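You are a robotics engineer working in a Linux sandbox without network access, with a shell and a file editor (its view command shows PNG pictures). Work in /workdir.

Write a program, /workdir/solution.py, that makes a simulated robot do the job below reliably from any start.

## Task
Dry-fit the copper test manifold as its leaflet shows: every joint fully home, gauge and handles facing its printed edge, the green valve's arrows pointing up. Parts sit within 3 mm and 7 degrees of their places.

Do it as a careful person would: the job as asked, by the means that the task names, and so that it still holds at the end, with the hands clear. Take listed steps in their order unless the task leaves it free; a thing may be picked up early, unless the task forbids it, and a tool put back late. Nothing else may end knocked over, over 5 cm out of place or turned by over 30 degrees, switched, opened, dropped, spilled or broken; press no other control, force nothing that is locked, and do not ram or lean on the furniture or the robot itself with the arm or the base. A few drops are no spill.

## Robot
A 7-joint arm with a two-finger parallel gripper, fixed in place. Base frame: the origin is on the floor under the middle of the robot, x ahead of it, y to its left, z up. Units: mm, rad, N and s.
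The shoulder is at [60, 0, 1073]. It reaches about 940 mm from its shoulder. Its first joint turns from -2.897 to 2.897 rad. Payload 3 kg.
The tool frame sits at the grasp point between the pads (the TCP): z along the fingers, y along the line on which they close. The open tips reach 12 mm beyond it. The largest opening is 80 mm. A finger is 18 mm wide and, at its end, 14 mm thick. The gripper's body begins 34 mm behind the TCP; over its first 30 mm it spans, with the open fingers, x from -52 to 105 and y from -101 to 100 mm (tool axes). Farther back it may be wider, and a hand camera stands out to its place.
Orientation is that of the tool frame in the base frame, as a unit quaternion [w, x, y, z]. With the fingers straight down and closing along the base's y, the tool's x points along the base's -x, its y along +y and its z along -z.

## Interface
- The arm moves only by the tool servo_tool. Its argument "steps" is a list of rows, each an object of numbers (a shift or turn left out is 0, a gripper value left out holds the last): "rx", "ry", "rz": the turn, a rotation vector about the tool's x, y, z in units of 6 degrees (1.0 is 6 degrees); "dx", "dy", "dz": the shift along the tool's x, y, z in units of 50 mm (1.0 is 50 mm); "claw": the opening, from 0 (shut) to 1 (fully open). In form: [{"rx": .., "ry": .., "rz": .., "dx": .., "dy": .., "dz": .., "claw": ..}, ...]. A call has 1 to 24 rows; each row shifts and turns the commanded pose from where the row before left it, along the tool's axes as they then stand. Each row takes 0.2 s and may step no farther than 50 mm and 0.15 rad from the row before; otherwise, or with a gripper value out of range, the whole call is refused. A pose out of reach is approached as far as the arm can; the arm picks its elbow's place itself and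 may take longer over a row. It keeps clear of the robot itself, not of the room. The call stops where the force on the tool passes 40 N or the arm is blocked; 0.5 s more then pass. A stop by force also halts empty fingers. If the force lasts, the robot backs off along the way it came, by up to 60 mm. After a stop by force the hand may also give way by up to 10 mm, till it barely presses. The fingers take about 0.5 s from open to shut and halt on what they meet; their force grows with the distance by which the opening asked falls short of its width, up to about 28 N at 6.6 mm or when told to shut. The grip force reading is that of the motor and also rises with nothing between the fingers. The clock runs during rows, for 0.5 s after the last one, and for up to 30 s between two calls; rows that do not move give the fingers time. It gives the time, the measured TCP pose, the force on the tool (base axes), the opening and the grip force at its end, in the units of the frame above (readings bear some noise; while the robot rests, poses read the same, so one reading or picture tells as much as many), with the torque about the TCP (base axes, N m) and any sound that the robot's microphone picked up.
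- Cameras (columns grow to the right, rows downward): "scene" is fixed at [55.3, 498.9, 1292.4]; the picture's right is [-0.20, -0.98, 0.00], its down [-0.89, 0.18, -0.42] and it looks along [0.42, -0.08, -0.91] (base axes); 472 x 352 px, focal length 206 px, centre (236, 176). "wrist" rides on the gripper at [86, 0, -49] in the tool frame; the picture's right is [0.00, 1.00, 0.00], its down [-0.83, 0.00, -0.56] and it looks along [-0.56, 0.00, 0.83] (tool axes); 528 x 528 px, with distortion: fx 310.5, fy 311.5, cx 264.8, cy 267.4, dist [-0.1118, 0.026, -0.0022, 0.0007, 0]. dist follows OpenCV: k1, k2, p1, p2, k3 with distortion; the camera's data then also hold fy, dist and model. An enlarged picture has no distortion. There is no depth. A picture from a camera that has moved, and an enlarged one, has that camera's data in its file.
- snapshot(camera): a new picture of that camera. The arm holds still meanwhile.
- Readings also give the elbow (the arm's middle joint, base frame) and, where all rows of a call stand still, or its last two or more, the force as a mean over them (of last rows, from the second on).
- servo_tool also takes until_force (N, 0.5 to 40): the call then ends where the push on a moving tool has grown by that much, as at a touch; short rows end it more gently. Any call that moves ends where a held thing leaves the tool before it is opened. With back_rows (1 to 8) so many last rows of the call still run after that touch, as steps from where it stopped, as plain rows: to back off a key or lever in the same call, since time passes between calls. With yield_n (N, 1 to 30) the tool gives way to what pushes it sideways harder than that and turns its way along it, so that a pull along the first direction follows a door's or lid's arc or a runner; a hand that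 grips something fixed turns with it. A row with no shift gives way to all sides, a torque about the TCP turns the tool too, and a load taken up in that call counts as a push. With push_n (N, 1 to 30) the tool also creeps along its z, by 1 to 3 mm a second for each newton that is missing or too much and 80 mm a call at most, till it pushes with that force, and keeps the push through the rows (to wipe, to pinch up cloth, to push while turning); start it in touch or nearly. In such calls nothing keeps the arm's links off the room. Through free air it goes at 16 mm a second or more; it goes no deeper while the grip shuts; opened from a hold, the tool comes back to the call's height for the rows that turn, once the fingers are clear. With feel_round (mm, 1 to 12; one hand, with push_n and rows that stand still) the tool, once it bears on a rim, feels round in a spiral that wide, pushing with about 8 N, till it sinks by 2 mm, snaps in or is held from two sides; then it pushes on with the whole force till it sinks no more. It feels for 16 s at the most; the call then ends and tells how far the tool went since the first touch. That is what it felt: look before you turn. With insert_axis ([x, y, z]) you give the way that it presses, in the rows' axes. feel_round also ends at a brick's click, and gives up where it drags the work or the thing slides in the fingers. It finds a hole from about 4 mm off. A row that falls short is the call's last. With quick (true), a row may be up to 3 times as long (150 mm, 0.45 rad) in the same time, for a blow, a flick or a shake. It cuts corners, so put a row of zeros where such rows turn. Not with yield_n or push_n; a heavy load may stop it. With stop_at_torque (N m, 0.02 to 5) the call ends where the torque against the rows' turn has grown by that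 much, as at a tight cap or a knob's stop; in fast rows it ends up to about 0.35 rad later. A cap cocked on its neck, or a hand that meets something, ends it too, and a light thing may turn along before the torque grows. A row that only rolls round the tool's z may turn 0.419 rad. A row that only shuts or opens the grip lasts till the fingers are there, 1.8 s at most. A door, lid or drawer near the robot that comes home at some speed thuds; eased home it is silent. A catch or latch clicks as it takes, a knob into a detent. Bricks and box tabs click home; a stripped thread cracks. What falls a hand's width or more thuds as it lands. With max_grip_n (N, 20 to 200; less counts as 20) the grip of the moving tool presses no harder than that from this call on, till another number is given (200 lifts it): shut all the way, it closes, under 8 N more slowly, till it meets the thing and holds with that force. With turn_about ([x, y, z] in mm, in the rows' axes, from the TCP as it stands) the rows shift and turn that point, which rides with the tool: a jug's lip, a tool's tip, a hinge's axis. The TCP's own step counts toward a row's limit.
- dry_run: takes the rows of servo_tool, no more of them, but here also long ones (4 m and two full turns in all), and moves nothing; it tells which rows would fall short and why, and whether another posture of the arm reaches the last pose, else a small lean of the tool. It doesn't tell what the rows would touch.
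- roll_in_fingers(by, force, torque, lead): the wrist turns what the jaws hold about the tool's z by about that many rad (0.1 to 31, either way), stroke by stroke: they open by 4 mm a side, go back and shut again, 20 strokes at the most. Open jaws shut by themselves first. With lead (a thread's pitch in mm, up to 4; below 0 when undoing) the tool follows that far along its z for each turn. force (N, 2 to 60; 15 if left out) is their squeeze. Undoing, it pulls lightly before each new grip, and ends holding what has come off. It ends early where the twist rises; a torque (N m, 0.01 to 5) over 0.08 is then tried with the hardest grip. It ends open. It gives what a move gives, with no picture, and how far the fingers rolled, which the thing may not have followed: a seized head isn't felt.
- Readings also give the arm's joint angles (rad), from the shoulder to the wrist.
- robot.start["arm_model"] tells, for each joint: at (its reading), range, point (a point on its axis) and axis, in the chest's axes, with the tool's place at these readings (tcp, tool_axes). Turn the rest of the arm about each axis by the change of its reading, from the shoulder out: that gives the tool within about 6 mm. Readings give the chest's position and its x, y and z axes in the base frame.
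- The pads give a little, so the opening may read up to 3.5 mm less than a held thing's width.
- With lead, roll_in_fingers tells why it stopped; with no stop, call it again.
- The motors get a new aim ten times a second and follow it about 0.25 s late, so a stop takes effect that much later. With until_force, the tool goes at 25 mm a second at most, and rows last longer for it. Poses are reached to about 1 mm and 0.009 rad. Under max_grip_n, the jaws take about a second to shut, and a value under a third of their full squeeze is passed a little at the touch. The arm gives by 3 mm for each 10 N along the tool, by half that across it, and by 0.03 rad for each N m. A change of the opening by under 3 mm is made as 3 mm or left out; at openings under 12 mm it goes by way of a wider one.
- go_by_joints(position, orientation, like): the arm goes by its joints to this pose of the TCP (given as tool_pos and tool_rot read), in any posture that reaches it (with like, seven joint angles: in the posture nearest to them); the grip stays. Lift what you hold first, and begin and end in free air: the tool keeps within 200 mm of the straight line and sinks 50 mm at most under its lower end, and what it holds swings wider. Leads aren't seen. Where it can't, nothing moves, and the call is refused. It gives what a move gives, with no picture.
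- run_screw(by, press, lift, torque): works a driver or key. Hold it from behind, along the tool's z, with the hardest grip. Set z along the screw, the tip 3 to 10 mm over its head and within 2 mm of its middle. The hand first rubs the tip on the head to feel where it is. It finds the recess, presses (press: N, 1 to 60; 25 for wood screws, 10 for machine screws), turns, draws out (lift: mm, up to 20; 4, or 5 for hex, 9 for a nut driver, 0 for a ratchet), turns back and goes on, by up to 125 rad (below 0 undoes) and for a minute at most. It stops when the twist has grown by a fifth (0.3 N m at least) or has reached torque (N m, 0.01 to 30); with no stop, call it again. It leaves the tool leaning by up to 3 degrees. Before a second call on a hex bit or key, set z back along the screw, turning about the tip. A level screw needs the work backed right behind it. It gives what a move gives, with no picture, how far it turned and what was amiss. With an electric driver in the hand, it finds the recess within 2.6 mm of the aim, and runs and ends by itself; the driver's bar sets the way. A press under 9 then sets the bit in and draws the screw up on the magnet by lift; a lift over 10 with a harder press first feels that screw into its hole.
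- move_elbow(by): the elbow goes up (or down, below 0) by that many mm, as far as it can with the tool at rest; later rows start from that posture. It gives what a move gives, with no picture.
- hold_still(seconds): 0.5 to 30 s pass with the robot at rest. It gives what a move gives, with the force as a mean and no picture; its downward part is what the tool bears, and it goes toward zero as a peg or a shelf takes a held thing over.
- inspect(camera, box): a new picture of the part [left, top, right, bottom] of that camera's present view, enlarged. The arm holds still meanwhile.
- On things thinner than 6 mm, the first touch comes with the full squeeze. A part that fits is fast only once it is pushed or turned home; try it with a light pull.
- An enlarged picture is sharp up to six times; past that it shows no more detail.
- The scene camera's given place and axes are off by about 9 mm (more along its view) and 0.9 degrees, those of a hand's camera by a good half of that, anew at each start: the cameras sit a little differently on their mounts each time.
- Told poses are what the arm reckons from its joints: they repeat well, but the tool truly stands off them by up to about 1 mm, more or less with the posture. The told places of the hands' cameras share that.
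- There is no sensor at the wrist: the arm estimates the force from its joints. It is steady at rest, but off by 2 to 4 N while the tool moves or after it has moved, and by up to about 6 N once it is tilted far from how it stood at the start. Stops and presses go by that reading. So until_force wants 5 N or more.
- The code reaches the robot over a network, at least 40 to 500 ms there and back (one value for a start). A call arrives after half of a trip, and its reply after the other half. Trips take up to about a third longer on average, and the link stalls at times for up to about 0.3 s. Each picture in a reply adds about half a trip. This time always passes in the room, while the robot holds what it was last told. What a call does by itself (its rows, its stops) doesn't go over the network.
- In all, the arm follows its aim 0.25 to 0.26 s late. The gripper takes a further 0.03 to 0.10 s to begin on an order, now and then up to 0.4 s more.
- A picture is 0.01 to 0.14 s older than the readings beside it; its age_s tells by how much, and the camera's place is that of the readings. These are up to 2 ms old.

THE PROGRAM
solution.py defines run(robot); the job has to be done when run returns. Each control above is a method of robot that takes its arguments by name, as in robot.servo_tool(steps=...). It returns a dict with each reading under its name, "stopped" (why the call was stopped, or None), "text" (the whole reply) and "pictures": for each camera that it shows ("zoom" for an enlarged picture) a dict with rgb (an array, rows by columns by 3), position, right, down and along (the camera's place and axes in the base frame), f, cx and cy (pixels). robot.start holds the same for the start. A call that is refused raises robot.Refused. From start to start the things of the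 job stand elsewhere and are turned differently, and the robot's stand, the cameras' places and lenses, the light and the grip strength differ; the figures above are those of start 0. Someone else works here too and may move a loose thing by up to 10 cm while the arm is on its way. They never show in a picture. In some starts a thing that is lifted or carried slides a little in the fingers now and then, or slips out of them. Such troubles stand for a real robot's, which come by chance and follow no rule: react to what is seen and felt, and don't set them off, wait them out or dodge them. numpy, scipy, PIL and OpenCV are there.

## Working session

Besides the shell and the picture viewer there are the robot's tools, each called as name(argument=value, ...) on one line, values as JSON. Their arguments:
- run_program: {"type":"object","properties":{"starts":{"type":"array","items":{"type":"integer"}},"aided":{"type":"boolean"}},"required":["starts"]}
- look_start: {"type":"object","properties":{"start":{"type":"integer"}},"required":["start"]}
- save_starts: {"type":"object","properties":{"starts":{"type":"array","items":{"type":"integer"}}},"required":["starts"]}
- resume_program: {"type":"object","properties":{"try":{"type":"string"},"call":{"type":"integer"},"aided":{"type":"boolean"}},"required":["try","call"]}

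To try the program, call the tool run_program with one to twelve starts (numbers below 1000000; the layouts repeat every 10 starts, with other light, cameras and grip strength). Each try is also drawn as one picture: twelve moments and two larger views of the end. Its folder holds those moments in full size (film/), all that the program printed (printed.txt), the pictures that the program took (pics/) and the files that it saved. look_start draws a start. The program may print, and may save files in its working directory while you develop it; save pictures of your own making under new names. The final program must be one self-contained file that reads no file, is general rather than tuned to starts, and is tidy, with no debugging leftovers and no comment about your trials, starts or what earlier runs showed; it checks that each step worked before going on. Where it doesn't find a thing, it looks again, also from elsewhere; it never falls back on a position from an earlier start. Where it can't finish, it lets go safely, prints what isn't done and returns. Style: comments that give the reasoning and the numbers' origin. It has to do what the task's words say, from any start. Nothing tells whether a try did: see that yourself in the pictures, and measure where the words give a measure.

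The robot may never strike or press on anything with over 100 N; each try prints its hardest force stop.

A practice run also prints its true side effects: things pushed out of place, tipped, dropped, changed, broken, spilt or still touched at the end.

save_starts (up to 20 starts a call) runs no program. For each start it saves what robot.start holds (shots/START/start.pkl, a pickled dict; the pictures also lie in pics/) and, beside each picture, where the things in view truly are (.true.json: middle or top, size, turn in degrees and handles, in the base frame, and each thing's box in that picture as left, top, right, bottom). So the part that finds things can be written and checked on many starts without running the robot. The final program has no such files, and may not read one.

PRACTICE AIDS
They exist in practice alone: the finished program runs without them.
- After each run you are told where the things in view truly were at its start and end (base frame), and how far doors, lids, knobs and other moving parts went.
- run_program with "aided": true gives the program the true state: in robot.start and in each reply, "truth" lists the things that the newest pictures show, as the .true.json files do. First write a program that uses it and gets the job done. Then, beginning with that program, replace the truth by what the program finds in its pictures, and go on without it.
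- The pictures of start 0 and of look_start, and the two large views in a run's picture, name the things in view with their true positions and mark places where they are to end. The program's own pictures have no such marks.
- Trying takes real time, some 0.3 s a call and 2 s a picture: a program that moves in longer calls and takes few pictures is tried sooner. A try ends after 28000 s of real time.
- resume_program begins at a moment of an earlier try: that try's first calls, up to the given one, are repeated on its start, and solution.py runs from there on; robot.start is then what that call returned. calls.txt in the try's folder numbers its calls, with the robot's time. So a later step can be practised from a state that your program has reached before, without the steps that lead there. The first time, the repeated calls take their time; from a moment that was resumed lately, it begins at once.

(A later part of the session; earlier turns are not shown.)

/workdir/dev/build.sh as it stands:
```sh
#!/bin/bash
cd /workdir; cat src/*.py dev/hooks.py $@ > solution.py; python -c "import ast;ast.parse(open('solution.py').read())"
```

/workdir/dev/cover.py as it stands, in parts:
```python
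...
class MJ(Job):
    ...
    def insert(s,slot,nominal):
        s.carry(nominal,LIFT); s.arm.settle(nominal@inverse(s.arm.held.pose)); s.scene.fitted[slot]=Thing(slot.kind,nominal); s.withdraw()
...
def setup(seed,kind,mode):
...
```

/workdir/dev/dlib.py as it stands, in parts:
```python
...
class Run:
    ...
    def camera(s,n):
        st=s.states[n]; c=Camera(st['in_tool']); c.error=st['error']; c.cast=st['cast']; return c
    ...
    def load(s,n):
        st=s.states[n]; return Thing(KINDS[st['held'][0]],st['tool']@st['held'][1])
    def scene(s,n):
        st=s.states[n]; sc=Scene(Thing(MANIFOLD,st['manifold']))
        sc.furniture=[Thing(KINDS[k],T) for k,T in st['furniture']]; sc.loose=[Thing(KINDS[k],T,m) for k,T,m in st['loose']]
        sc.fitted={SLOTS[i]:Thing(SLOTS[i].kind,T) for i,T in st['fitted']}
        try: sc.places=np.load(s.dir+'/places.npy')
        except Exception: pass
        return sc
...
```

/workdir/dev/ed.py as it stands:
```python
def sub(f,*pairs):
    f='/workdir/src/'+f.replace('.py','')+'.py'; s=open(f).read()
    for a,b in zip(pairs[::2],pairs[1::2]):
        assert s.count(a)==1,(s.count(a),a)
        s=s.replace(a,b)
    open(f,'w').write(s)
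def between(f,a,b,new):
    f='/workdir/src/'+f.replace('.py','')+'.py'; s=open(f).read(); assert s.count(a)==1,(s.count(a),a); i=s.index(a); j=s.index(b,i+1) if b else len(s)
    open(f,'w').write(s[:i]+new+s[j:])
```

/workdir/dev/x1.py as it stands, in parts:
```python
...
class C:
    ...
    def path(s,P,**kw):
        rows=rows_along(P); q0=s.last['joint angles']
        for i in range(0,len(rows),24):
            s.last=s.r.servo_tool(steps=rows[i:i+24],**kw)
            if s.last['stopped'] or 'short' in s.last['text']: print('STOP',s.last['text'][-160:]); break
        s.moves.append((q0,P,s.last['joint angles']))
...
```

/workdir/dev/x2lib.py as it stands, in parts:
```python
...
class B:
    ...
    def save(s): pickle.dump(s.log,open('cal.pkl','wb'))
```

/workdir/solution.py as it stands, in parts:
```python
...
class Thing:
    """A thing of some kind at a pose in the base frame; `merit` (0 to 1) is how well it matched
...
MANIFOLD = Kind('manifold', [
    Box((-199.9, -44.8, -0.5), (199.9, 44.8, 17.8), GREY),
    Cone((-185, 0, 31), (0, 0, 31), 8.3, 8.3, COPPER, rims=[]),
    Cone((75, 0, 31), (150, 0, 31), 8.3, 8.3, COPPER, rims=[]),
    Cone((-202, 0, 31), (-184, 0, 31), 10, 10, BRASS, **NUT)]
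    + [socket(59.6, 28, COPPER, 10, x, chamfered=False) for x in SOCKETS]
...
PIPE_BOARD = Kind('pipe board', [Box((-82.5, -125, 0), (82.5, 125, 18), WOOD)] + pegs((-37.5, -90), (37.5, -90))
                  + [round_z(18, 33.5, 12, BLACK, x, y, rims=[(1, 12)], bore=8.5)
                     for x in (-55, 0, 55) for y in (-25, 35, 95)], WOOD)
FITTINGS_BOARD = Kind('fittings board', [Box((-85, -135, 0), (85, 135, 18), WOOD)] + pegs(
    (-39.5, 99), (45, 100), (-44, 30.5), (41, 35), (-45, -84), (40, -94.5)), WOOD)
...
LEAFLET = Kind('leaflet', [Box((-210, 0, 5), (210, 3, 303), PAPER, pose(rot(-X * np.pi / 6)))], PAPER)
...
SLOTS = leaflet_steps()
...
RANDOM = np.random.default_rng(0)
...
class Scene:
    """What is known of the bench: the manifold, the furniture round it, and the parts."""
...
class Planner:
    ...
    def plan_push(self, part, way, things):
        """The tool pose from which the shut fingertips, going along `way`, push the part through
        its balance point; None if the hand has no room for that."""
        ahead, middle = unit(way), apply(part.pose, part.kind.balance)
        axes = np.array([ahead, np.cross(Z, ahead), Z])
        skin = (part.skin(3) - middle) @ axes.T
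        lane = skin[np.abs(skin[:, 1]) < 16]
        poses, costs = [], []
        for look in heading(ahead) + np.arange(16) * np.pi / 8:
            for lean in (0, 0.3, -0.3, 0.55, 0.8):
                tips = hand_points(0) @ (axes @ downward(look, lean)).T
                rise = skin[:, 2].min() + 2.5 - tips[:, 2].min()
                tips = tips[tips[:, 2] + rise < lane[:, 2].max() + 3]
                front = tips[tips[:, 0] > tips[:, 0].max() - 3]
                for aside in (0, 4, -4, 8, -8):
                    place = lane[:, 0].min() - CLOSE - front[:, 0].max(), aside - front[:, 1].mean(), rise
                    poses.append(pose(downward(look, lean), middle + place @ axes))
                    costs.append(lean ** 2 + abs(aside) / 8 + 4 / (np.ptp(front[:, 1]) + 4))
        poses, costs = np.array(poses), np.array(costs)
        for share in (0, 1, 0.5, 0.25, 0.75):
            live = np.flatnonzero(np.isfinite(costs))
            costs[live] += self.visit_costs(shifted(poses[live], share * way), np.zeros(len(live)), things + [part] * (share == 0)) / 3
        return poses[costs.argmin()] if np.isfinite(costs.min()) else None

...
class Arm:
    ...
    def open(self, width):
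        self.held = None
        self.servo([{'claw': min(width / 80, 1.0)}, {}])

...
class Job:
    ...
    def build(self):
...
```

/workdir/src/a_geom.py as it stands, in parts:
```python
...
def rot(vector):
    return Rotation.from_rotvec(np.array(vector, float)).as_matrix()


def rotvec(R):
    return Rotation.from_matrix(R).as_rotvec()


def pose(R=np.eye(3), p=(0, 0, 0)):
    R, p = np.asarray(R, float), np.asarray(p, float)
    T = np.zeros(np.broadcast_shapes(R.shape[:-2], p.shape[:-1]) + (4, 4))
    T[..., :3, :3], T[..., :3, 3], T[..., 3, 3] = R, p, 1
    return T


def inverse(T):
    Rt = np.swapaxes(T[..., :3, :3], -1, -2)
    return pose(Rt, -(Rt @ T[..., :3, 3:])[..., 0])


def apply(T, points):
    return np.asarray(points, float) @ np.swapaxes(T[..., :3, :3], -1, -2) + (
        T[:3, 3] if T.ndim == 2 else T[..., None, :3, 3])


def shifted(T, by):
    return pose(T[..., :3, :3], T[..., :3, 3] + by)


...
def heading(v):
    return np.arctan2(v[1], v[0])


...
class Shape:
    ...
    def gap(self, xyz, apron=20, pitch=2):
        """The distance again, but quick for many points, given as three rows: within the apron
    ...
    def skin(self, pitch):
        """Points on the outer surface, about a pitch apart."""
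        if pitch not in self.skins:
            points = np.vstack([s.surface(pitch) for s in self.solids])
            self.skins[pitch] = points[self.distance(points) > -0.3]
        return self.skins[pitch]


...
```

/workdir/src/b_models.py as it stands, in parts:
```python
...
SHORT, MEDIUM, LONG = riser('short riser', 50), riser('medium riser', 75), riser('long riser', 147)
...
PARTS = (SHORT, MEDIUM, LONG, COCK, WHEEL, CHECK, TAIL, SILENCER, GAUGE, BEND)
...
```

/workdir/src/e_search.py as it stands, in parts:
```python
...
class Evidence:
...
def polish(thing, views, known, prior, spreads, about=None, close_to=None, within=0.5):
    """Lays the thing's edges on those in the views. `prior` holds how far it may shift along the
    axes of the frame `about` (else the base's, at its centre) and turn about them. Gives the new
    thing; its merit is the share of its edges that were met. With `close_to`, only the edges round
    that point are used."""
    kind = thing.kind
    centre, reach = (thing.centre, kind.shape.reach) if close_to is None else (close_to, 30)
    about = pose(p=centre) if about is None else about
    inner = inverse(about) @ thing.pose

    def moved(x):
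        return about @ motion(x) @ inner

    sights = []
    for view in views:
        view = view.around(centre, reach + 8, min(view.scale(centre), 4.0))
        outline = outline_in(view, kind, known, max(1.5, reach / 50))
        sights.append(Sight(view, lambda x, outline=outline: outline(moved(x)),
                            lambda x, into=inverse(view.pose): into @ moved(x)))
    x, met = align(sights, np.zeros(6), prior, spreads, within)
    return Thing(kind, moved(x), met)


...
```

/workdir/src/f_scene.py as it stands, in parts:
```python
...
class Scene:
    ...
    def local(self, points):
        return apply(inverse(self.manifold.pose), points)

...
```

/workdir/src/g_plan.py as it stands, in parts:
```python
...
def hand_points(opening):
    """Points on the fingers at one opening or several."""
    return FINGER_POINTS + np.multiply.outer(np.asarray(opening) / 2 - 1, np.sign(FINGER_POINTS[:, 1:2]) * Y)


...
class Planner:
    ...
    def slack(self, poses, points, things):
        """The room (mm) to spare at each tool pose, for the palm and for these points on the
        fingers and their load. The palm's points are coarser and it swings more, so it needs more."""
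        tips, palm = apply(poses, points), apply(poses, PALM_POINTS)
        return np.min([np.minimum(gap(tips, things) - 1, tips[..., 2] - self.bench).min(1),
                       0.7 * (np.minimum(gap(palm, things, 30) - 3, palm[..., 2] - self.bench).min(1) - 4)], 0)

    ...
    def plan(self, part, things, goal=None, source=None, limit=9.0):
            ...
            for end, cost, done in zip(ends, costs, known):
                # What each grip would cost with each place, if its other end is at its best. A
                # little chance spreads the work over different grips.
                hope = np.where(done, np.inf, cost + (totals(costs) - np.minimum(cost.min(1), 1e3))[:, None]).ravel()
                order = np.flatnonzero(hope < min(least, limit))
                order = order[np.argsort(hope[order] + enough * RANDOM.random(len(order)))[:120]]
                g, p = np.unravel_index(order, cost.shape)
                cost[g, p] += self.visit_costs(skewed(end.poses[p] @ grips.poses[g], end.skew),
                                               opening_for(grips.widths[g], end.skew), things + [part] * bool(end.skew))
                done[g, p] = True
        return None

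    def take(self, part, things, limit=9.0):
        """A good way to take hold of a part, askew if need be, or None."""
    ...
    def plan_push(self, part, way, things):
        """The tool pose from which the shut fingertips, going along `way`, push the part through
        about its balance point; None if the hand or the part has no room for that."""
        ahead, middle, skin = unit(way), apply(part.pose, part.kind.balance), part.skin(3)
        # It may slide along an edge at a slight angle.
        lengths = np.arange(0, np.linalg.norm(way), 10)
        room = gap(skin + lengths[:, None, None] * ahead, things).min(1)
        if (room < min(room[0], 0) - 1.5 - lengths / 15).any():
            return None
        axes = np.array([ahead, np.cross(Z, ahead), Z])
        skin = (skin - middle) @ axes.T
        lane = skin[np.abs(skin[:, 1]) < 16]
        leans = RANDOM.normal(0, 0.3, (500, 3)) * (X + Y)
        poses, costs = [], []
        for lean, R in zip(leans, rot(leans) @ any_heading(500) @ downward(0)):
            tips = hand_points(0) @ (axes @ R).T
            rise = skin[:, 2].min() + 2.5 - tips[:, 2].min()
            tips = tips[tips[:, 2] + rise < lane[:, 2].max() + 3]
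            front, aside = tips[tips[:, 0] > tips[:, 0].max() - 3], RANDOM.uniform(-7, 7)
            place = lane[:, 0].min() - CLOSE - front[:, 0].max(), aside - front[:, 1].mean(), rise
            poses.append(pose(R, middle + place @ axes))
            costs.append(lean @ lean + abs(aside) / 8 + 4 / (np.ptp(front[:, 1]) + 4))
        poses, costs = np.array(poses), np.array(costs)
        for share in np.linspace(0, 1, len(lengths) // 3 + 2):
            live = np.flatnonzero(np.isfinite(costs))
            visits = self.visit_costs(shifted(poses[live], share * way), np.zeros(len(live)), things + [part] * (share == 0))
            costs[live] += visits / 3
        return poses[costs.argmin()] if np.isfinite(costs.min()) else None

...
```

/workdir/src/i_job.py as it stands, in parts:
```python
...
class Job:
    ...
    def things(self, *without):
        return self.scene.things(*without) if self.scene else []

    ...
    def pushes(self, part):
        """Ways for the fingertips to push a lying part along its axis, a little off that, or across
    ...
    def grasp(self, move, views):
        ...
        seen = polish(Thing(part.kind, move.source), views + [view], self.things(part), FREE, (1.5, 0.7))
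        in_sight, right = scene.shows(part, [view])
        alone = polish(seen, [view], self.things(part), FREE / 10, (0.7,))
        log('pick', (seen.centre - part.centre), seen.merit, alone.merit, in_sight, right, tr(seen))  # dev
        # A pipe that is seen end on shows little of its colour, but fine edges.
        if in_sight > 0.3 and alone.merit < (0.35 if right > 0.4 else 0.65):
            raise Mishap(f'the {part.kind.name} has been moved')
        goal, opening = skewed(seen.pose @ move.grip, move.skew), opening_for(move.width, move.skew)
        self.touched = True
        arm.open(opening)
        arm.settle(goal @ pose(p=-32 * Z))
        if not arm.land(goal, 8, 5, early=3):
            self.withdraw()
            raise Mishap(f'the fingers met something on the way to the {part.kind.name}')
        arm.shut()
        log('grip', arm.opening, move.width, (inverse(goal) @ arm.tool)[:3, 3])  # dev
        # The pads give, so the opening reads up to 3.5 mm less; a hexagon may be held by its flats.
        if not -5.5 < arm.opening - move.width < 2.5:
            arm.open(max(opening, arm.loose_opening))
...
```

```bash
cd /workdir; export OMP_NUM_THREADS=1 OPENBLAS_NUM_THREADS=1; sed -i 's/things + \[part\] \* (share == 0))/things if share else things + [part])/; s/things + \[part\] \* bool(end.skew))/things + [part] if end.skew else things)/' src/g_plan.py; cut -c1-260 /tmp/c1; pkill -f cover.py; 
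(timeout 570 python dev/cover.py 0 40 short:near > /tmp/c1 2>&1 &) ; timeout 570 python dev/cover.py 0 20 long:near check:near tail:near > /tmp/c2 2>&1; while pgrep -f cover.py >/dev/null; do sleep 3; done; cut -c1-260 /tmp/c1 /tmp/c2
```

```text
   0 True [210, 70] 52 ashor0.1/16/0-0 ashor2.4/16/s0.7/0-0 Fshor0.1/16/0-0 Fshor4.1/16/45-45 6
   2 True [106, -124] 107 ashor4.8/16/11-79 !no clear way was found Fshor0.5/16/11-11 5
   4 True [177, -53] 179 aball0.7/21/0-0 ashor4.5/50/11-4 Fball0.7/21/0-0 Fshor4.0/16/34-56 6
   0 True [210, 70] 52 ashor0.1/16/0-0 ashor2.4/16/s0.7/0-0 Fshor0.1/16/0-0 Fshor4.1/16/45-45 6
   2 True [106, -124] 107 ashor4.8/16/11-79 !no clear way was found Fshor0.5/16/11-11 5
   4 True [177, -53] 179 aball0.7/21/0-0 ashor4.5/50/11-4 Fball0.7/21/0-0 Fshor4.0/16/34-56 6
   8 True [-87, 161] 175 ashor0.0/16/0-0 achec0.3/26/11-11 awhee0.6/21/0-3 aball0.1/28/0-0 along0.1/16/11-11 ashor4.6/50/11-11 Flong0.1/16/11-11 Fball0.1/28/0-0 Fwhee0.7/21/3-0 Fchec0.3/26/11-11 14
   9 True [196, 128] 103 aball0.9/21/22-23 ashor2.6/16/11-11 Fball1.0/21/11-11 Fshor3.8/16/45-45 6
   12 True [-152, -54] 178 ashor0.0/16/0-0 awhee0.8/21/11-12 aball0.1/28/0-0 ashor4.6/50/11-4 Fball0.1/28/0-0 Fwhee0.8/21/12-11 Fshor0.0/16/0-0 Fshor3.6/16/45-45 10
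   19 True [-104, -87] 153 awhee0.6/21/0-3 ashor4.2/50/15-0 ashor3.4/16/22-68 Fwhee0.6/21/3-0 Fshor0.2/16/0-0 7
   23 False [73, 98] 48 !the hand cannot get at !the hand cannot get at 4
   26 True [52, -64] 29 ahose0.5/22/0-0 awhee0.6/21/0-3 ashor4.0/16/s0.7/22-68 Fwhee0.6/21/3-0 Fhose0.5/22/0-0 Fshor0.0/16/0-0 8
   29 True [10, -73] 2 ahose0.5/22/0-0 awhee0.6/21/0-3 ashor4.1/50/4-11 Fwhee0.6/21/3-0 Fhose0.5/22/0-0 ashor3.5/16/22-68 Fshor0.3/16/11-11 9
   32 True [128, 54] 1 ashor0.4/16/11-11 aball0.9/28/34-34 along0.2/16/11-11 ashor4.5/50/11-4 Flong0.2/16/11-11 Fball1.3/28/34-34 Fshor0.4/16/11-11 Fshor3.6/16/45-45 10
   39 True [38, 90] 14 ahose0.6/22/11-11 ashor0.3/16/11-11 achec0.3/21/0-0 along0.3/16/11-11 ashor1.9/16/s0.7/0-0 Flong0.3/16/11-11 Fchec0.3/21/0-0 Fshor0.4/16/11-11 Fhose0.7/22/11-11 Fshor3.6/16/45-45 12
short:near 39 of 40 moves 111 552 s
   2 True [-269, -61] 90 N[ -0. -60.] Flong4.6/16/11-79 4
   3 False [24, -63] 8 !the hand cannot get at !the hand cannot get at 4
   11 True [-118, -54] 0 N[-25.  -0.] along3.5/16/11-79 Flong0.0/16/0-0 5
   16 True [-21, -54] 0 N[-110.    1.] along4.5/16/s0.35/0-90 Flong0.0/16/0-0 5
   19 True [-22, -54] 0 N[180.  -1.] Flong4.6/16/11-79 4
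long:near 19 of 20 moves 25 127 s
   1 True [-53, 70] 146 awhee0.6/21/0-3 aball0.1/28/0-0 along0.1/16/11-11 amedi0.2/16/11-11 achec3.4/26/s-0.7/0-0 Fmedi0.1/16/11-11 Flong0.1/16/11-11 Fball0.1/28/0-0 Fwhee0.6/21/3-0 achec0.7/26/0-0 15
   2 True [-165, 77] 94 achec0.7/26/0-0 achec2.6/21/22-68 Fchec0.3/21/0-0 5
   3 False [-132, 71] 31 !the hand cannot get at !the hand cannot get at 4
   4 False [-71, 76] 117 !the hand cannot get at !the hand cannot get at 4
   5 True [-75, -133] 65 achec2.1/26/0-15 !no clear way was found achec4.4/58/49-4 achec2.9/21/22-68 Fchec0.3/21/0-0 7
   6 True [-100, 69] 149 achec2.8/26/s-0.7/0-15 achec2.8/21/23-68 Fchec0.3/21/0-0 5
   8 True [112, 76] 118 along0.0/16/0-0 achec4.2/26/0-15 Flong0.0/16/0-0 achec2.9/21/23-68 Fchec0.3/26/11-11 7
   9 True [195, 147] 133 achec2.9/26/s0.35/34-34 achec2.9/21/23-68 Fchec0.5/26/11-11 5
   10 True [-169, 76] 119 achec2.2/26/0-15 achec2.9/21/22-68 Fchec0.3/21/0-0 5
   11 True [-118, -59] 1 awhee0.7/21/0-3 aball0.2/28/11-11 achec3.4/58/11-4 achec2.7/21/22-68 Fball0.2/28/11-11 Fwhee0.7/21/3-0 Fchec0.3/21/0-0 9
   12 True [-200, 103] 90 achec0.7/26/0-0 achec2.6/21/23-68 Fchec0.3/21/0-0 5
   13 True [179, 76] 131 along0.0/16/0-0 achec3.2/21/s-0.35/11-11 !the arm fell short of  Flong0.0/16/0-0 achec0.8/26/3-0 achec2.8/21/23-68 Fchec0.3/26/11-11 9
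   14 True [218, -95] 87 achec3.7/58/0-0 achec2.9/21/22-68 Fchec0.3/26/11-11 5
   15 True [104, -142] 24 achec0.7/26/0-0 achec2.9/21/23-68 Fchec0.3/26/11-11 5
```

```bash
cd /workdir; export OMP_NUM_THREADS=1 OPENBLAS_NUM_THREADS=1; cat > dev/w3.py <<'E'
import sys; sys.path.insert(0,'/workdir/dev')
from cover import *
for spec in sys.argv[1:]:
    seed,name,mode=spec.split(':'); kind=[k for k in PARTS if name in k.name][0]
    job,slot=setup(int(seed),kind,mode); sc=job.scene; part=sc.loose[0]; Mi=inverse(sc.manifold.pose); fixed=[sc.manifold,*sc.furniture]; pl=job.planner
    print(spec,job.story,[(t.kind.name,(Mi@t.pose)[:2,3].round(),round(np.degrees(heading((Mi@t.pose)[:3,0])))) for t in sc.furniture],'r',np.linalg.norm((part.centre-pl.chain.shoulder)[:2]).round(),[gap(part.skin(3),[t],200).min().round() for t in fixed])
    t=time.time(); m=pl.take(part,fixed); print('  take',m and (m.cost,m.skew,m.width),time.time()-t)
    for w in job.pushes(part): print('  push',(Mi[:3,:3]@w).round(),pl.plan_push(part,w,job.things(part)) is not None)
    print(time.time()-t)
E
python dev/w3.py 23:short:near 3:long:near 3:check:near 4:check:near
```

```text
23:short:near [[73, 98], 48] [('pipe board', array([-289.,  -67.]), 11), ('fittings board', array([ 308., -101.]), 3), ('leaflet', array([  9., 114.]), 3)] r 655.0 [np.float32(29.0), np.float32(inf), np.float32(116.0), np.float32(0.0)]
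  take None 2.9725654125213623
4.358480453491211
3:long:near [[24, -63], 8] [('pipe board', array([-289.,  -67.]), 11), ('fittings board', array([ 308., -101.]), 3), ('leaflet', array([  9., 114.]), 3)] r 508.0 [np.float32(0.0), np.float32(152.0), np.float32(123.0), np.float32(166.0)]
  take None 1.8080668449401855
2.4018776416778564
3:check:near [[-132, 71], 31] [('pipe board', array([-289.,  -67.]), 11), ('fittings board', array([ 308., -101.]), 3), ('leaflet', array([  9., 114.]), 3)] r 690.0 [np.float32(2.0), np.float32(66.0), np.float32(inf), np.float32(17.0)]
  take None 2.1655681133270264
2.969691276550293
4:check:near [[-71, 76], 117] [('pipe board', array([-307.,  -31.]), 7), ('fittings board', array([315., -51.]), 4), ('leaflet', array([-145.,  138.]), -5)] r 669.0 [np.float32(0.0), np.float32(147.0), np.float32(inf), np.float32(28.0)]
  take None 1.9851443767547607
2.613616704940796
```

```bash
cd /workdir; export OMP_NUM_THREADS=1 OPENBLAS_NUM_THREADS=1; cat > dev/w2.py <<'E'
import sys; sys.path.insert(0,'/workdir/dev')
from cover import *
job,slot=setup(3,LONG,'near'); sc=job.scene; part=sc.loose[0]; Mi=inverse(sc.manifold.pose); fixed=[sc.manifold,*sc.furniture]; pl=job.planner
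print(sc.local(apply(part.pose,np.array([[0,0,0],[0,0,147.]]))))
o=pl.visit_costs
def vc(p,op,th):
    c=o(p,op,th); print('   vc',len(p),np.isfinite(c).sum(), (pl.slack(p,hand_points(op),th)>0).sum() if len(p) else 0); return c
pl.visit_costs=vc
for s in (1,-1):
    print(s); print(pl.plan_push(part,s*30*part.pose[:3,2],fixed) is None)
E
python dev/w2.py
```

```text
[[ 96.76 -53.12   7.86]
 [-48.93 -72.69   7.86]]
1
   vc 500 0 0
   vc 0 0 0
   vc 0 0 0
True
-1
   vc 500 71 71
   vc 71 64 64
   vc 64 59 59
False
```

```bash
cd /workdir; export OMP_NUM_THREADS=1 OPENBLAS_NUM_THREADS=1; cat > dev/e1.py <<'E'
from ed import *
sub('g_plan','lengths / 15','lengths / 7','RANDOM.uniform(-7, 7)','RANDOM.uniform(-11, 11)',
'''            rise = skin[:, 2].min() + 2.5 - tips[:, 2].min()
''','''            rise = skin[:, 2].min() + RANDOM.uniform(2.5, 0.4 * np.ptp(lane[:, 2])) - tips[:, 2].min()
''')
E
cd dev; python e1.py; cd ..
cat > dev/mkresume.py <<'E'
# usage: mkresume.py RUN N : builds solution.py to go on after call N of that run
import sys,base64,os; sys.path.insert(0,'/workdir/dev')
from dlib import *
r=Run(sys.argv[1]); n=int(sys.argv[2]); st=r.states[n+1]
lens={k:v for k,v in json.load(open(r.dir+'/pics/000_wrist.json')).items()} if os.path.exists(r.dir+'/pics/000_wrist.json') else None
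sc=r.scene(n+1); x,y=np.meshgrid(np.arange(-600,421,10),np.arange(100,260,10)); pl=np.vstack([sc.places,apply(sc.manifold.pose,np.dstack([x,y,0*x]).reshape(-1,3))])
blob=base64.b64encode(pickle.dumps((st,r.start,lens,pl.astype(np.float32)))).decode()
open('/tmp/resume.py','w').write(f'''
import base64 as _b
_st,_start,_lens,_pl=_pk.loads(_b.b64decode("{blob}"))
_K={{k.name:k for k in PARTS+(MANIFOLD,PIPE_BOARD,FITTINGS_BOARD,LEAFLET)}}
_run=run
class _R:
    def __init__(s,robot): s._r=robot; s.Refused=robot.Refused; _lens['rgb']=np.zeros((528,528,3),np.uint8); s.start=dict(_start,pictures=dict(wrist=_lens)); s.now=robot.start
    def __getattr__(s,n): return getattr(s._r,n)
def _bearings(job):
    arm=job.arm; arm.now=arm.robot._r.now; arm.camera.error=_st['error']; arm.camera.cast=_st['cast']; arm.camera.in_tool=_st['in_tool']
    sc=job.scene=Scene(Thing(MANIFOLD,_st['manifold'])); sc.places=_pl.astype(float); np.save('places.npy',sc.places)
    sc.furniture=[Thing(_K[k],T) for k,T in _st['furniture']]; sc.loose=[Thing(_K[k],T,m) for k,T,m in _st['loose']]
    sc.fitted={{SLOTS[i]:Thing(SLOTS[i].kind,T) for i,T in _st['fitted']}}; sc.sound=set(sc.fitted)
    if _st['held']: arm.held=Thing(_K[_st['held'][0]],_st['held'][1])
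    job.planner.bench, arm.ceiling = sc.bench, sc.bench + 340
Job.get_bearings=_bearings
def run(robot): _run(_R(robot))
''')
os.system('bash /workdir/dev/build.sh /tmp/resume.py')
E
ls runs/015_start25/pics | head -4; cat runs/015_start25/pics/000_wrist.json | head -c 600; python dev/mkresume.py 015_start25 475; sed -n 470,478p runs/015_start25/calls.txt; python dev/w3.py 23:short:near 3:long:near 3:check:near 4:check:near
```

```text
000_scene.json
000_scene.png
000_wrist.json
000_wrist.png
{"position": [168.8, 446.1, 1112.2], "right": [0.0005, 1.0, 0.0001], "down": [0.8259, -0.0004, 0.5638], "along": [0.5638, -0.0001, -0.8259], "f": 310.5, "cx": 264.8, "cy": 267.4, "fy": 311.5, "dist": [-0.1118, 0.026, -0.0022, 0.0007, 0], "model": "radial", "age_s": 0.037}470 1017.9 s snapshot
471 1024.0 s servo_tool
472 1024.4 s snapshot
473 1030.4 s servo_tool
474 1032.8 s servo_tool
475 1033.2 s snapshot
476 1042.5 s servo_tool
477 1042.9 s inspect
478 1048.4 s servo_tool
23:short:near [[73, 98], 48] [('pipe board', array([-289.,  -67.]), 11), ('fittings board', array([ 308., -101.]), 3), ('leaflet', array([  9., 114.]), 3)] r 655.0 [np.float32(29.0), np.float32(inf), np.float32(116.0), np.float32(0.0)]
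  take None 3.2532153129577637
4.800513982772827
3:long:near [[24, -63], 8] [('pipe board', array([-289.,  -67.]), 11), ('fittings board', array([ 308., -101.]), 3), ('leaflet', array([  9., 114.]), 3)] r 508.0 [np.float32(0.0), np.float32(152.0), np.float32(123.0), np.float32(166.0)]
  take None 2.0614659786224365
  push [-183.  -25.    0.] False
  push [-114.  -15.    0.] True
  push [30.  4.  0.] True
  push [-64.  -9.   0.] True
  push [64.  9.  0.] True
  push [114.  15.   0.] True
  push [-30.  -4.   0.] True
  push [183.  25.   0.] True
21.34777307510376
3:check:near [[-132, 71], 31] [('pipe board', array([-289.,  -67.]), 11), ('fittings board', array([ 308., -101.]), 3), ('leaflet', array([  9., 114.]), 3)] r 690.0 [np.float32(2.0), np.float32(66.0), np.float32(inf), np.float32(17.0)]
  take None 2.2461493015289307
3.03774094581604
4:check:near [[-71, 76], 117] [('pipe board', array([-307.,  -31.]), 7), ('fittings board', array([315., -51.]), 4), ('leaflet', array([-145.,  138.]), -5)] r 669.0 [np.float32(0.0), np.float32(147.0), np.float32(inf), np.float32(28.0)]
  take None 2.0316052436828613
2.654416084289551
```

resume_program(try="015_start25", call=475, aided=true)

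```text
start 25: the program ran to its end; ended at 1975 s after 436 calls; force stops 0; side effects: none; picture: runs/016_start25/film.png
truly, at the start (base frame, mm): short copper riser middle [115.0, 431.0, 755.0], turned 151.0 degrees; blue ball cock middle [602.0, 275.0, 778.0], turned -134.0 degrees; short copper riser middle [388.0, 598.0, 755.0], turned 110.0 degrees; manifold gauge middle [720.0, 318.0, 770.0], turned 11.0 degrees; medium copper riser middle [274.0, 648.0, 785.0], turned -38.0 degrees; wheel valve middle [395.0, 295.0, 757.0], turned 106.0 degrees; hose tail middle [243.0, 795.0, 755.0], turned 21.0 degrees; medium copper riser middle [231.0, 682.0, 785.0], turned -38.0 degrees; check valve middle [484.0, 262.0, 759.0], turned 81.0 degrees; short copper riser middle [105.0, 702.0, 738.0], turned -129.0 degrees; return bend middle [355.0, 472.0, 782.0], turned -55.0 degrees; long copper riser middle [188.0, 716.0, 821.0], turned -38.0 degrees; short copper riser middle [257.0, 334.0, 755.0], turned 136.0 degrees; blue ball cock middle [296.0, 261.0, 760.0], turned 27.0 degrees; short copper riser middle [298.0, 394.0, 755.0], turned -158.0 degrees; air silencer middle [550.0, 314.0, 774.0], turned -137.0 degrees
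truly, at the end (base frame, mm): short copper riser middle [310.0, 551.0, 871.0], turned 88.0 degrees; blue ball cock middle [304.0, 545.0, 834.0], turned -46.0 degrees; short copper riser middle [311.0, 551.0, 797.0], turned 109.0 degrees; manifold gauge middle [309.0, 550.0, 918.0], turned -43.0 degrees; wheel valve middle [346.0, 481.0, 856.0], turned -45.0 degrees; hose tail middle [362.0, 496.0, 892.0], turned 12.0 degrees; medium copper riser middle [417.0, 446.0, 809.0], turned -81.0 degrees; check valve middle [417.0, 446.0, 858.0], turned 52.0 degrees; short copper riser middle [522.0, 339.0, 871.0], turned -98.0 degrees; return bend middle [444.0, 419.0, 934.0], turned -45.0 degrees; long copper riser middle [470.0, 392.0, 845.0], turned -26.0 degrees; short copper riser middle [417.0, 446.0, 894.0], turned -102.0 degrees; blue ball cock middle [516.0, 333.0, 834.0], turned -46.0 degrees; short copper riser middle [523.0, 339.0, 797.0], turned -167.0 degrees; air silencer middle [522.0, 339.0, 903.0], turned 29.0 degrees; manifold leaflet middle [568.0, 665.0, 863.0], turned -47.0 degrees
104 MISHAP the short riser slipped out of the fingers
186 MISHAP the fingers did not close on the short riser as planned
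190 MISHAP no clear way was found for the hand
232 MISHAP the fingers met something on the way to the short riser
323 MISHAP the gauge slipped out of the fingers
347 MISHAP the gauge is not where it was seen
The manifold is dry-fitted and checked.
fitted 16 calls 436 real 906 cpu 157
```

```bash
cd /workdir; grep -v "options\|joint \|    T:\|verify" runs/016_start25/log.txt | cut -c1-190 | sed -n 1,95p
```

```text
[0 390s] ===== the short riser over socket 3 1033.20
[6 400s] examine short riser [-43. -69.   8.] ((short riser [-43. -70.   8.] 0.87 (((short 628 0.88)) 2.00 0.92) T:[0.  0.4 0.2] yaw - tilt 90/90))
[6 417s] aside hose tail the hose tail over socket 2
[10 426s] move False 0.54 22.00 0 [-0. -0. 30.] lean (6 0)
[12 428s] pick [-0.17 -0.06  0.3 ] 0.68 0.73 0.79 0.86 T:[ 1.4 -2.   0.3] yaw - tilt 2/6
[16 431s] grip 22.10 22.00 [ 0.31 -0.2   0.27]
[21 436s] load [ 1.63  0.01 -0.94] [-0.97  1.95  0.05] 0.90 0.90
[23 439s] put [0.53 0.26 1.09]
[26 441s] ===== the wheel valve over socket 2 1103.50
[33 446s] ===== the hose tail over socket 2 1116.00
[41 456s] examine short riser [-43. -70.   8.] ((short riser [-43. -70.   8.] 0.80 (((short 610 0.85)) 2.00 0.88) T:[0.2 0.4 0.3] yaw - tilt 90/90))
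[41 476s] aside wheel valve the wheel valve over socket 2
[45 485s] move False 0.62 21.00 0 [-0. -0. 59.] lean (2 3)
[47 487s] pick [-0.11 -0.09  0.16] 0.75 0.82 1.00 0.50 T:[ 0.4  1.  -0.1] yaw -0.4 tilt 2/2
[51 490s] grip 21.10 21.00 [0.57 0.19 0.33]
[56 497s] load [-0.59 -0.17 -0.51] [ 0.49 -0.    0.27] 0.87 0.87
[58 500s] put [0.6  0.43 0.65]
[61 501s] ===== the medium riser over socket 2 1195.00
[65 505s] ===== the wheel valve over socket 2 1204.10
[72 514s] examine short riser [-43. -70.   8.] ((short riser [-43. -69.   8.] 0.81 (((short 673 0.84)) 2.00 0.95) T:[-0.1  0.3 -0. ] yaw - tilt 90/89))
[72 519s] move False 4.74 50.00 0 [-7. 25.  9.] lean (8 7)
[76 523s] pick [-0.13  0.11 -0.39] 0.85 0.96 1.00 0.92 T:[0.1 0.2 0.4] yaw - tilt 90/90
[80 525s] grip 49.10 50.00 [ 0.02 -0.1   0.03]
[83 528s] load [-1.46  0.   -0.55] [-0.1  -0.38  0.16] 0.97 0.97
[85 530s] put [-0.15  0.27 -0.06]
[88 531s] ===== the wheel valve over socket 2 1253.40
[92 536s] examine short riser [ -80. -150.    8.] ((short riser [ -79. -150.    8.] 0.85 (((short 627 0.85)) 2.00 0.91) T:[-0.2 -0.   0.1] yaw - tilt 90/90))
[92 536s] move False 3.28 16.00 0 [-37.  -0.  24.] lean (22 68)
[94 538s] pick [ 0.02 -0.02 -0.47] 0.86 0.86 1.00 0.91 T:[-0.2  0.   0.6] yaw - tilt 90/89
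[98 540s] grip 15.10 16.00 [ 0.42  0.65 -0.23]
[103 545s] load [-3.03  0.02  0.75] [-0.01  6.86  0.02] 0.69 0.99
[104 546s]   reply stopped in row 3: the held thing left the tool; the commanded pose is now the measured one stopped in row 3: the held thing left the tool; the commanded pose is now the me
[104 546s] MISHAP the short riser slipped out of the fingers
[115 560s] search_near ((short riser [-105. -180.    8.] 0.83))
[115 560s] ===== the wheel valve over socket 2 1307.00
[120 569s] examine wheel valve [-570. -209.   28.] ((wheel valve [-570. -210.   27.] 0.66 (((wheel 1857 0.69)) 2.00 0.67) T:[ 0.5  0.2 -0.3] yaw 0.4 tilt 3/3))
[120 569s] move True 0.62 21.00 0 [-0. -0. 59.] lean (3 0)
[122 571s] pick [-0.01  0.24  0.02] 0.66 0.75 1.00 0.59 T:[ 0.5  0.  -0.3] yaw 0.4 tilt 3/3
[126 573s] grip 21.10 21.00 [0.69 0.01 0.47]
[131 581s] load [-0.1  -0.48 -0.46] [-0.36  0.15  0.25] 0.86 0.86
[133 583s] load [ 0.06 -0.1   0.02] [-0.19 -0.16 -0.07] 0.87 0.87
[136 587s] touch 0.46 (-1.10 0.30 -2.80)
[139 589s] ===== the wheel valve over socket 2 1361.60
[143 592s] ===== the hose tail over socket 2 1368.30
[147 597s] examine hose tail [-470.  -69.   26.] ((hose tail [-469.  -69.   25.] 0.87 (((hose  506 0.88) (hose  280 0.22)) 2.00 0.88) T:[ 0.2 -0.3  0. ] yaw - tilt 0/0))
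[147 598s] move True 0.51 22.00 0 [-0. -0. 30.] lean (0 0)
[149 600s] pick [ 0.2  -0.13  0.14] 0.82 0.90 1.00 0.89 T:[ 0.  -0.2 -0.1] yaw - tilt 0/0
[153 603s] grip 22.00 22.00 [-0.18  0.87 -0.38]
[158 609s] load [-1.01 -0.08 -0.1 ] [ 0.12 -0.22 -0.  ] 0.93 0.93
[160 611s] load [-0.23 -0.    0.14] [0.03 0.38 0.  ] 0.94 0.94
[163 614s] touch -0.36 (-1.80 0.30 4.50)
[166 616s] ===== the hose tail over socket 2 1414.40
[170 619s] ===== the short riser over socket 3 1420.70
[176 625s] examine short riser [-105. -180.    8.] ((short riser [-106. -180.    8.] 0.77 (((short 650 0.75)) 2.00 0.89) T:[-0.9  0.4 -0.1] yaw - tilt 90/89))
[176 626s] move True 4.36 16.00 0 [28. -0. 40.] lean (44 45)
[178 628s] pick [-0.16 -0.17 -0.84] 0.91 0.95 1.00 0.89 T:[-0.7  0.6  0.8] yaw - tilt 90/90
[181 630s]   early [-2.14 -0.09  2.12] (-1.20 0.20 1.90) stopped in row 7: the force on the tool changed by as much as was asked; the commanded pose now lies on the row's line, as far along 
[183 631s] grip 0.00 16.00 [ 0.03 -0.31 -0.75]
[186 632s] MISHAP the fingers did not close on the short riser as planned
[186 632s] ===== the short riser over socket 3 1451.40
[190 636s] examine short riser [-106. -180.    8.] ((short riser [ -12. -209.    8.] 0.79 (((short 598 0.83)) 2.00 0.93) T:[-0.2  0.3  0.2] yaw - tilt 90/90))
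[190 647s] move False 5.96 16.00 0 [-37.  -0.  24.] lean (22 68)
[190 648s] MISHAP no clear way was found for the hand
[190 648s] ===== the short riser over socket 3 1458.00
[197 656s] examine short riser [ -12. -209.    8.] ((short riser [ -12. -209.    8.] 0.79 (((short 659 0.81)) 2.00 0.93) T:[-0.7  0.2  0.1] yaw - tilt 90/90))
[197 666s] move False 2.13 16.00 0 [37. -0. 16.] lean (11 11)
[199 670s] pick [-0.24  0.2  -0.56] 0.76 0.92 1.00 0.92 T:[-0.5  0.1  0.7] yaw - tilt 90/90
[203 673s] grip 15.00 16.00 [-0.62  1.22 -0.83]
[209 679s] load [-0.76 -0.1  -0.17] [ 0.05  0.03 -0.3 ] 0.97 0.97
[211 681s] put [ 0.67 -0.16 -0.35]
[214 682s] ===== the short riser over socket 3 1523.60
[221 688s] examine short riser [ -29. -160.    8.] ((short riser [ -29. -157.    8.] 0.89 (((short 655 0.90)) 2.00 0.93) T:[-1.1  0.1  0.3] yaw - tilt 90/90))
[221 689s] move True 4.61 16.00 0 [28. -0. 40.] lean (45 45)
[226 694s] pick [-0.05  0.14 -0.46] 0.90 0.94 1.00 0.89 T:[-1.1 -0.   0.8] yaw - tilt 90/90
[229 696s]   early [ 1.1  -2.18  1.92] (-0.70 0.30 -0.80) stopped in row 7: the force on the tool changed by as much as was asked; the commanded pose now lies on the row's line, as far along
[230 696s]   early [ 1.3  -2.08  1.92] (-0.60 0.60 -1.40) stopped in row 1: the force on the tool changed by as much as was asked; the commanded pose now lies on the row's line, as far along
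[232 697s] MISHAP the fingers met something on the way to the short riser
[232 697s] ===== the short riser over socket 3 1561.20
[237 701s] examine short riser [ -29. -157.    8.] ((short riser [ -29. -157.    7.] 0.81 (((short 641 0.81)) 2.00 0.93) T:[-1.  -0.1  0.9] yaw - tilt 90/90))
[237 706s] move False 3.47 16.00 0 [-37.  -0.  24.] lean (22 68)
[239 708s] pick [-0.22 -0.24  0.2 ] 0.77 0.89 1.00 0.94 T:[-0.8  0.2  0.7] yaw - tilt 90/90
[243 710s] grip 15.00 16.00 [ 0.23 -0.6   0.01]
[248 715s] load [ 0.24 -0.01  0.34] [ 0.    6.87 -0.  ] 0.91 0.99
[250 717s] put [-0.2  -1.    2.39]
[253 719s] ===== the short riser over socket 3 1601.20
[259 724s] examine short riser [ -29. -161.   27.] ((short riser [ -33. -166.   25.] 0.76 (((short 535 0.83)) 2.00 0.88) T:[0.2 0.4 0. ] yaw - tilt 0/0))
[259 725s] move True 0.17 16.00 0 [-0. -0. 44.] lean (0 0)
[261 726s] pick [-0.26  0.17  0.37] 0.82 0.89 1.00 0.87 T:[ 0.4  0.3 -0.4] yaw - tilt 0/0
[265 729s] grip 15.20 16.00 [-0.12  0.39 -0.24]
[271 735s] load [-0.18  0.07  0.05] [ 0.35 -0.69  0.  ] 0.96 0.96
[273 737s] load [ 0.15  0.05 -0.04] [ 0.12 -0.05  0.  ] 0.96 0.96
[276 740s] touch 0.20 (-1.20 -0.50 7.00)
[279 742s] ===== the short riser over socket 3 1646.50
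[283 745s] ===== the silencer over socket 5 1654.00
[288 751s] examine silencer [ 170. -220.   26.] ((silencer [ 171. -221.   25.] 0.86 (((silen 577 0.87) (silen 5 0.35)) 2.00 0.87) T:[-1.3  0.5 -0.2] yaw - tilt 0/0))
```

```bash
cd /workdir; export OMP_NUM_THREADS=1 OPENBLAS_NUM_THREADS=1; cat > dev/w2.py <<'E'
import sys; sys.path.insert(0,'/workdir/dev')
from dlib import *
r=Run('016_start25'); sc=r.scene(180); Mi=inverse(sc.manifold.pose)
for n in list(range(98,105))+list(range(178,192))+list(range(226,233)):
    st=r.states[n]; T=Mi@st['tool']; tips=apply(T,hand_points(st['opening']))
    print(n,r.calls[n][0],r.calls[n][1] if 'box' not in r.calls[n][1] else '',round(st['opening'],1),T[:3,3].round(1),'z',T[:3,2].round(2),'y',T[:3,1].round(2),'tip',tips[:,2].min().round(1),[((Mi@p)[:3,2].round(2),sc.local(apply(p,SHORT.shape.centre)).round()) for k,p,m in st['loose'] if k=='short riser'] if n in (179,191) else '')
E
python dev/w2.py; grep -h "early" runs/01[2-5]*/log.txt | cut -c1-70 | head -20
```

```text
98 servo_tool {} 28.5 [ -60.1 -151.2   15.9] z [-0.37  0.01 -0.93] y [-0.   -1.   -0.01] tip 1.1 
99 servo_tool {} 15.1 [ -60.1 -151.2   15.9] z [-0.37  0.01 -0.93] y [-0.   -1.   -0.01] tip 1.2 
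100 servo_tool {} 15.1 [ -60.8 -151.2   61.8] z [-0.37  0.01 -0.93] y [-0.   -1.   -0.01] tip 47.1 
101 servo_tool {} 15.1 [ -60.8 -151.2  143.1] z [-0.37  0.01 -0.93] y [-0.   -1.   -0.01] tip 128.3 
102 servo_tool {} 15.1 [ -86.8 -155.6  142.8] z [ 0.66  0.65 -0.38] y [ 0.7  -0.71 -0.  ] tip 129.9 
103 inspect  15.1 [ -85.4 -156.3   89.9] z [ 0.65  0.65 -0.39] y [ 0.7  -0.71 -0.  ] tip 77.0 
104 servo_tool {} 15.1 [ -85.4 -156.3   89.9] z [ 0.65  0.65 -0.39] y [ 0.7  -0.71 -0.  ] tip 77.0 
178 inspect  79.6 [-151.  -235.3   66.2] z [ 0.44  0.54 -0.71] y [ 0.77 -0.64 -0.  ] tip 51.2 
179 servo_tool {} 79.6 [-151.  -235.3   66.2] z [ 0.44  0.54 -0.71] y [ 0.77 -0.64 -0.  ] tip 51.2 [(array([-0.64, -0.77,  0.01]), array([-106., -180.,    8.]))]
180 servo_tool {} 29.2 [-151.1 -235.    66.4] z [ 0.45  0.54 -0.72] y [ 0.77 -0.64  0.  ] tip 51.5 
181 servo_tool {'until_force': 8} 29.2 [-137.2 -213.9   37.9] z [ 0.5   0.51 -0.7 ] y [ 0.76 -0.65  0.07] tip 21.1 
182 servo_tool {'until_force': 8} 29.1 [-122.6 -199.3   17.6] z [ 0.5   0.5  -0.71] y [ 0.76 -0.65  0.08] tip 0.5 
183 servo_tool {} 28.6 [-122.5 -199.2   17.2] z [ 0.49  0.51 -0.71] y [ 0.76 -0.64  0.07] tip 0.5 
184 servo_tool {} 0.0 [-121.7 -197.8   16. ] z [ 0.5   0.51 -0.7 ] y [ 0.76 -0.64  0.07] tip 0.2 
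185 servo_tool {} 28.9 [-122.  -198.1   17.1] z [ 0.5   0.51 -0.7 ] y [ 0.76 -0.64  0.07] tip 0.2 
186 servo_tool {} 29.0 [-155.1 -233.1   65.2] z [ 0.5   0.51 -0.7 ] y [ 0.76 -0.64  0.08] tip 48.2 
187 servo_tool {} 79.6 [-155.  -232.8   65.1] z [ 0.5   0.51 -0.7 ] y [ 0.76 -0.64  0.08] tip 46.2 
188 inspect  79.6 [ -95.6 -176.5  164.7] z [ 0.22  0.1  -0.97] y [ 0.4  -0.92 -0.  ] tip 150.8 
189 servo_tool {} 79.6 [ -95.6 -176.5  164.7] z [ 0.22  0.1  -0.97] y [ 0.4  -0.92 -0.  ] tip 150.8 
190 inspect  79.6 [-230.7  -86.2  184.9] z [ 0.25 -0.18 -0.95] y [0.6  0.8  0.01] tip 170.4 
191 servo_tool {} 79.6 [-230.7  -86.2  184.9] z [ 0.25 -0.18 -0.95] y [0.6  0.8  0.01] tip 170.4 [(array([ 0.61, -0.8 ,  0.  ]), array([ -12., -209.,    8.]))]
226 inspect  80.0 [  43.8 -155.6   65.2] z [-0.7   0.   -0.71] y [0. 1. 0.] tip 50.3 
227 servo_tool {} 80.0 [  43.8 -155.6   65.2] z [-0.7   0.   -0.71] y [0. 1. 0.] tip 50.3 
228 servo_tool {} 28.9 [  43.7 -155.8   65.6] z [-0.7   0.   -0.71] y [0. 1. 0.] tip 50.7 
229 servo_tool {'until_force': 8} 28.9 [  16.8 -159.2   38.8] z [-0.71  0.05 -0.7 ] y [-0.    1.    0.08] tip 21.8 
230 servo_tool {'until_force': 8} 28.9 [  -3.6 -158.2   17.4] z [-0.7   0.05 -0.71] y [-0.01  1.    0.08] tip 0.4 
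231 servo_tool {} 28.9 [  -3.6 -158.    17.4] z [-0.7   0.05 -0.71] y [-0.01  1.    0.08] tip 0.4 
232 servo_tool {} 28.9 [  45.9 -161.6   67. ] z [-0.7   0.05 -0.71] y [-0.    1.    0.08] tip 50.0 
```

```bash
cd /workdir; export OMP_NUM_THREADS=1 OPENBLAS_NUM_THREADS=1; grep -v "options\|joint \|    T:\|verify" runs/016_start25/log.txt | cut -c1-250 | awk '/^\[3(1[5-9]|[2-8][0-9]) /' | head -30;  grep -v "options\|joint \|    T:\|verify" runs/015_start54/log.txt | cut -c1-250 | awk '/^\[(58[0-9]|59[0-9]|6[0-3][0-9]) /' | head -20
cat > dev/e1.py <<'E'
from ed import *
sub('e_search','''    return Thing(kind, moved(x), met)
''','''    # Nothing shows how a round part is turned about its axis, so that is left as it was.
    twist = rotvec((inverse(thing.pose) @ moved(x))[:3, :3])[2] * kind.spins
    return Thing(kind, moved(x) @ pose(rot(-Z * twist)), met)
''')
sub('i_job','''        self.touched = True
        arm.open(opening)
''','''        # The bench's height is known better than the part's, and the fingertips stay above it.
        goal = shifted(goal, Z * max(scene.bench + 0.7 - apply(goal, hand_points(opening))[:, 2].min(), 0))
        self.touched = True
        arm.open(opening)
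''')
E
cd dev; python e1.py
```

```text
[315 773s] examine gauge [304. 124.  40.] ((gauge [304. 124.  40.] 0.63 (((gauge 1294 0.65) (gauge 806 0.58)) 2.00 0.77) T:[-0.3 -0.3  0.2] yaw 1.2 tilt 0/0))
[315 773s] move True 0.00 22.00 0 [-0. -0. 66.] lean (0 0)
[317 775s] pick [-0.04 -0.07 -0.26] 0.67 0.78 1.00 0.67 T:[-0.3 -0.2  0.5] yaw 0.9 tilt 0/0
[321 777s] grip 21.80 22.00 [-0.12 -0.07  0.07]
[323 779s]   reply stopped in row 4: the held thing left the tool; the commanded pose is now the measured one stopped in row 4: the held thing left the tool; the commanded pose is now the measured one
[323 779s] MISHAP the gauge slipped out of the fingers
[334 797s] search_near ((gauge [345.  91.  20.] 0.66))
[334 797s] ===== the gauge over socket 1 1751.40
[338 804s] examine gauge [345.  91.  20.] ()
[347 820s] search_near ((gauge [344.  92.  18.] 0.69))
[347 820s] MISHAP the gauge is not where it was seen
[347 820s] ===== the gauge over socket 1 1789.80
[351 825s] examine gauge [344.  92.  18.] ((gauge [344.  91.  20.] 0.57 (((gauge 865 0.37) (gauge 1404 0.48)) 2.00 0.88) T:[-0.5  0.7 -1. ] yaw 0.3 tilt 78/78))
[351 826s] move True 4.11 50.00 0 [ 10. -21.  57.] lean (47 31)
[353 828s] pick [ 0.68  0.36 -1.08] 0.56 0.54 1.00 0.89 T:[-1.2  0.3  0. ] yaw 1.0 tilt 78/77
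[357 830s] grip 49.10 50.00 [0.67 0.27 0.19]
[363 840s] load [-1.19 -0.15  0.1 ] [0.41 1.9  1.1 ] 0.93 0.93
[365 842s] load [-0.33  0.01  0.03] [0.1  0.6  0.02] 0.93 0.93
[368 846s] touch 0.46 (-1.40 -1.10 0.50)
[371 847s] ===== the gauge over socket 1 1845.90
[377 851s] ===== the return bend over socket 3 and 4 1854.80
[381 856s] examine return bend [-460. -219.   33.] ((return bend [-460. -220.   32.] 0.86 (((retur 2454 0.86) (retur -493 0.19)) 2.00 0.92) T:[-0.   0.2  0.9] yaw -179.8 tilt 0/0))
[381 857s] move True 0.09 16.50 0 [ 2. -0. 56.] lean (0 0)
[383 859s] pick [-0.08  0.26 -0.28] 0.83 0.86 1.00 0.88 T:[ 0.1 -0.   1.1] yaw -179.9 tilt 0/0
[387 861s] grip 16.00 16.50 [-0.49 -0.2   0.22]
[586 1672s] ===== the gauge over socket 1 1389.90
[592 1679s] examine gauge [ 361. -179.   57.] ((gauge [ 361. -180.   59.] 0.43 (((gauge 1395 0.43) (gauge 629 0.71)) 2.00 0.80) T:[-0.8  1.6 -0.6] yaw -2.1 tilt 0/1))
[601 1699s] search_near ()
[601 1699s] MISHAP the gauge is not where it was seen
[613 1715s] search_all -100 20 ()
[623 1725s] search_all 130 20 ()
[634 1738s] search_all -330 20 ()
```

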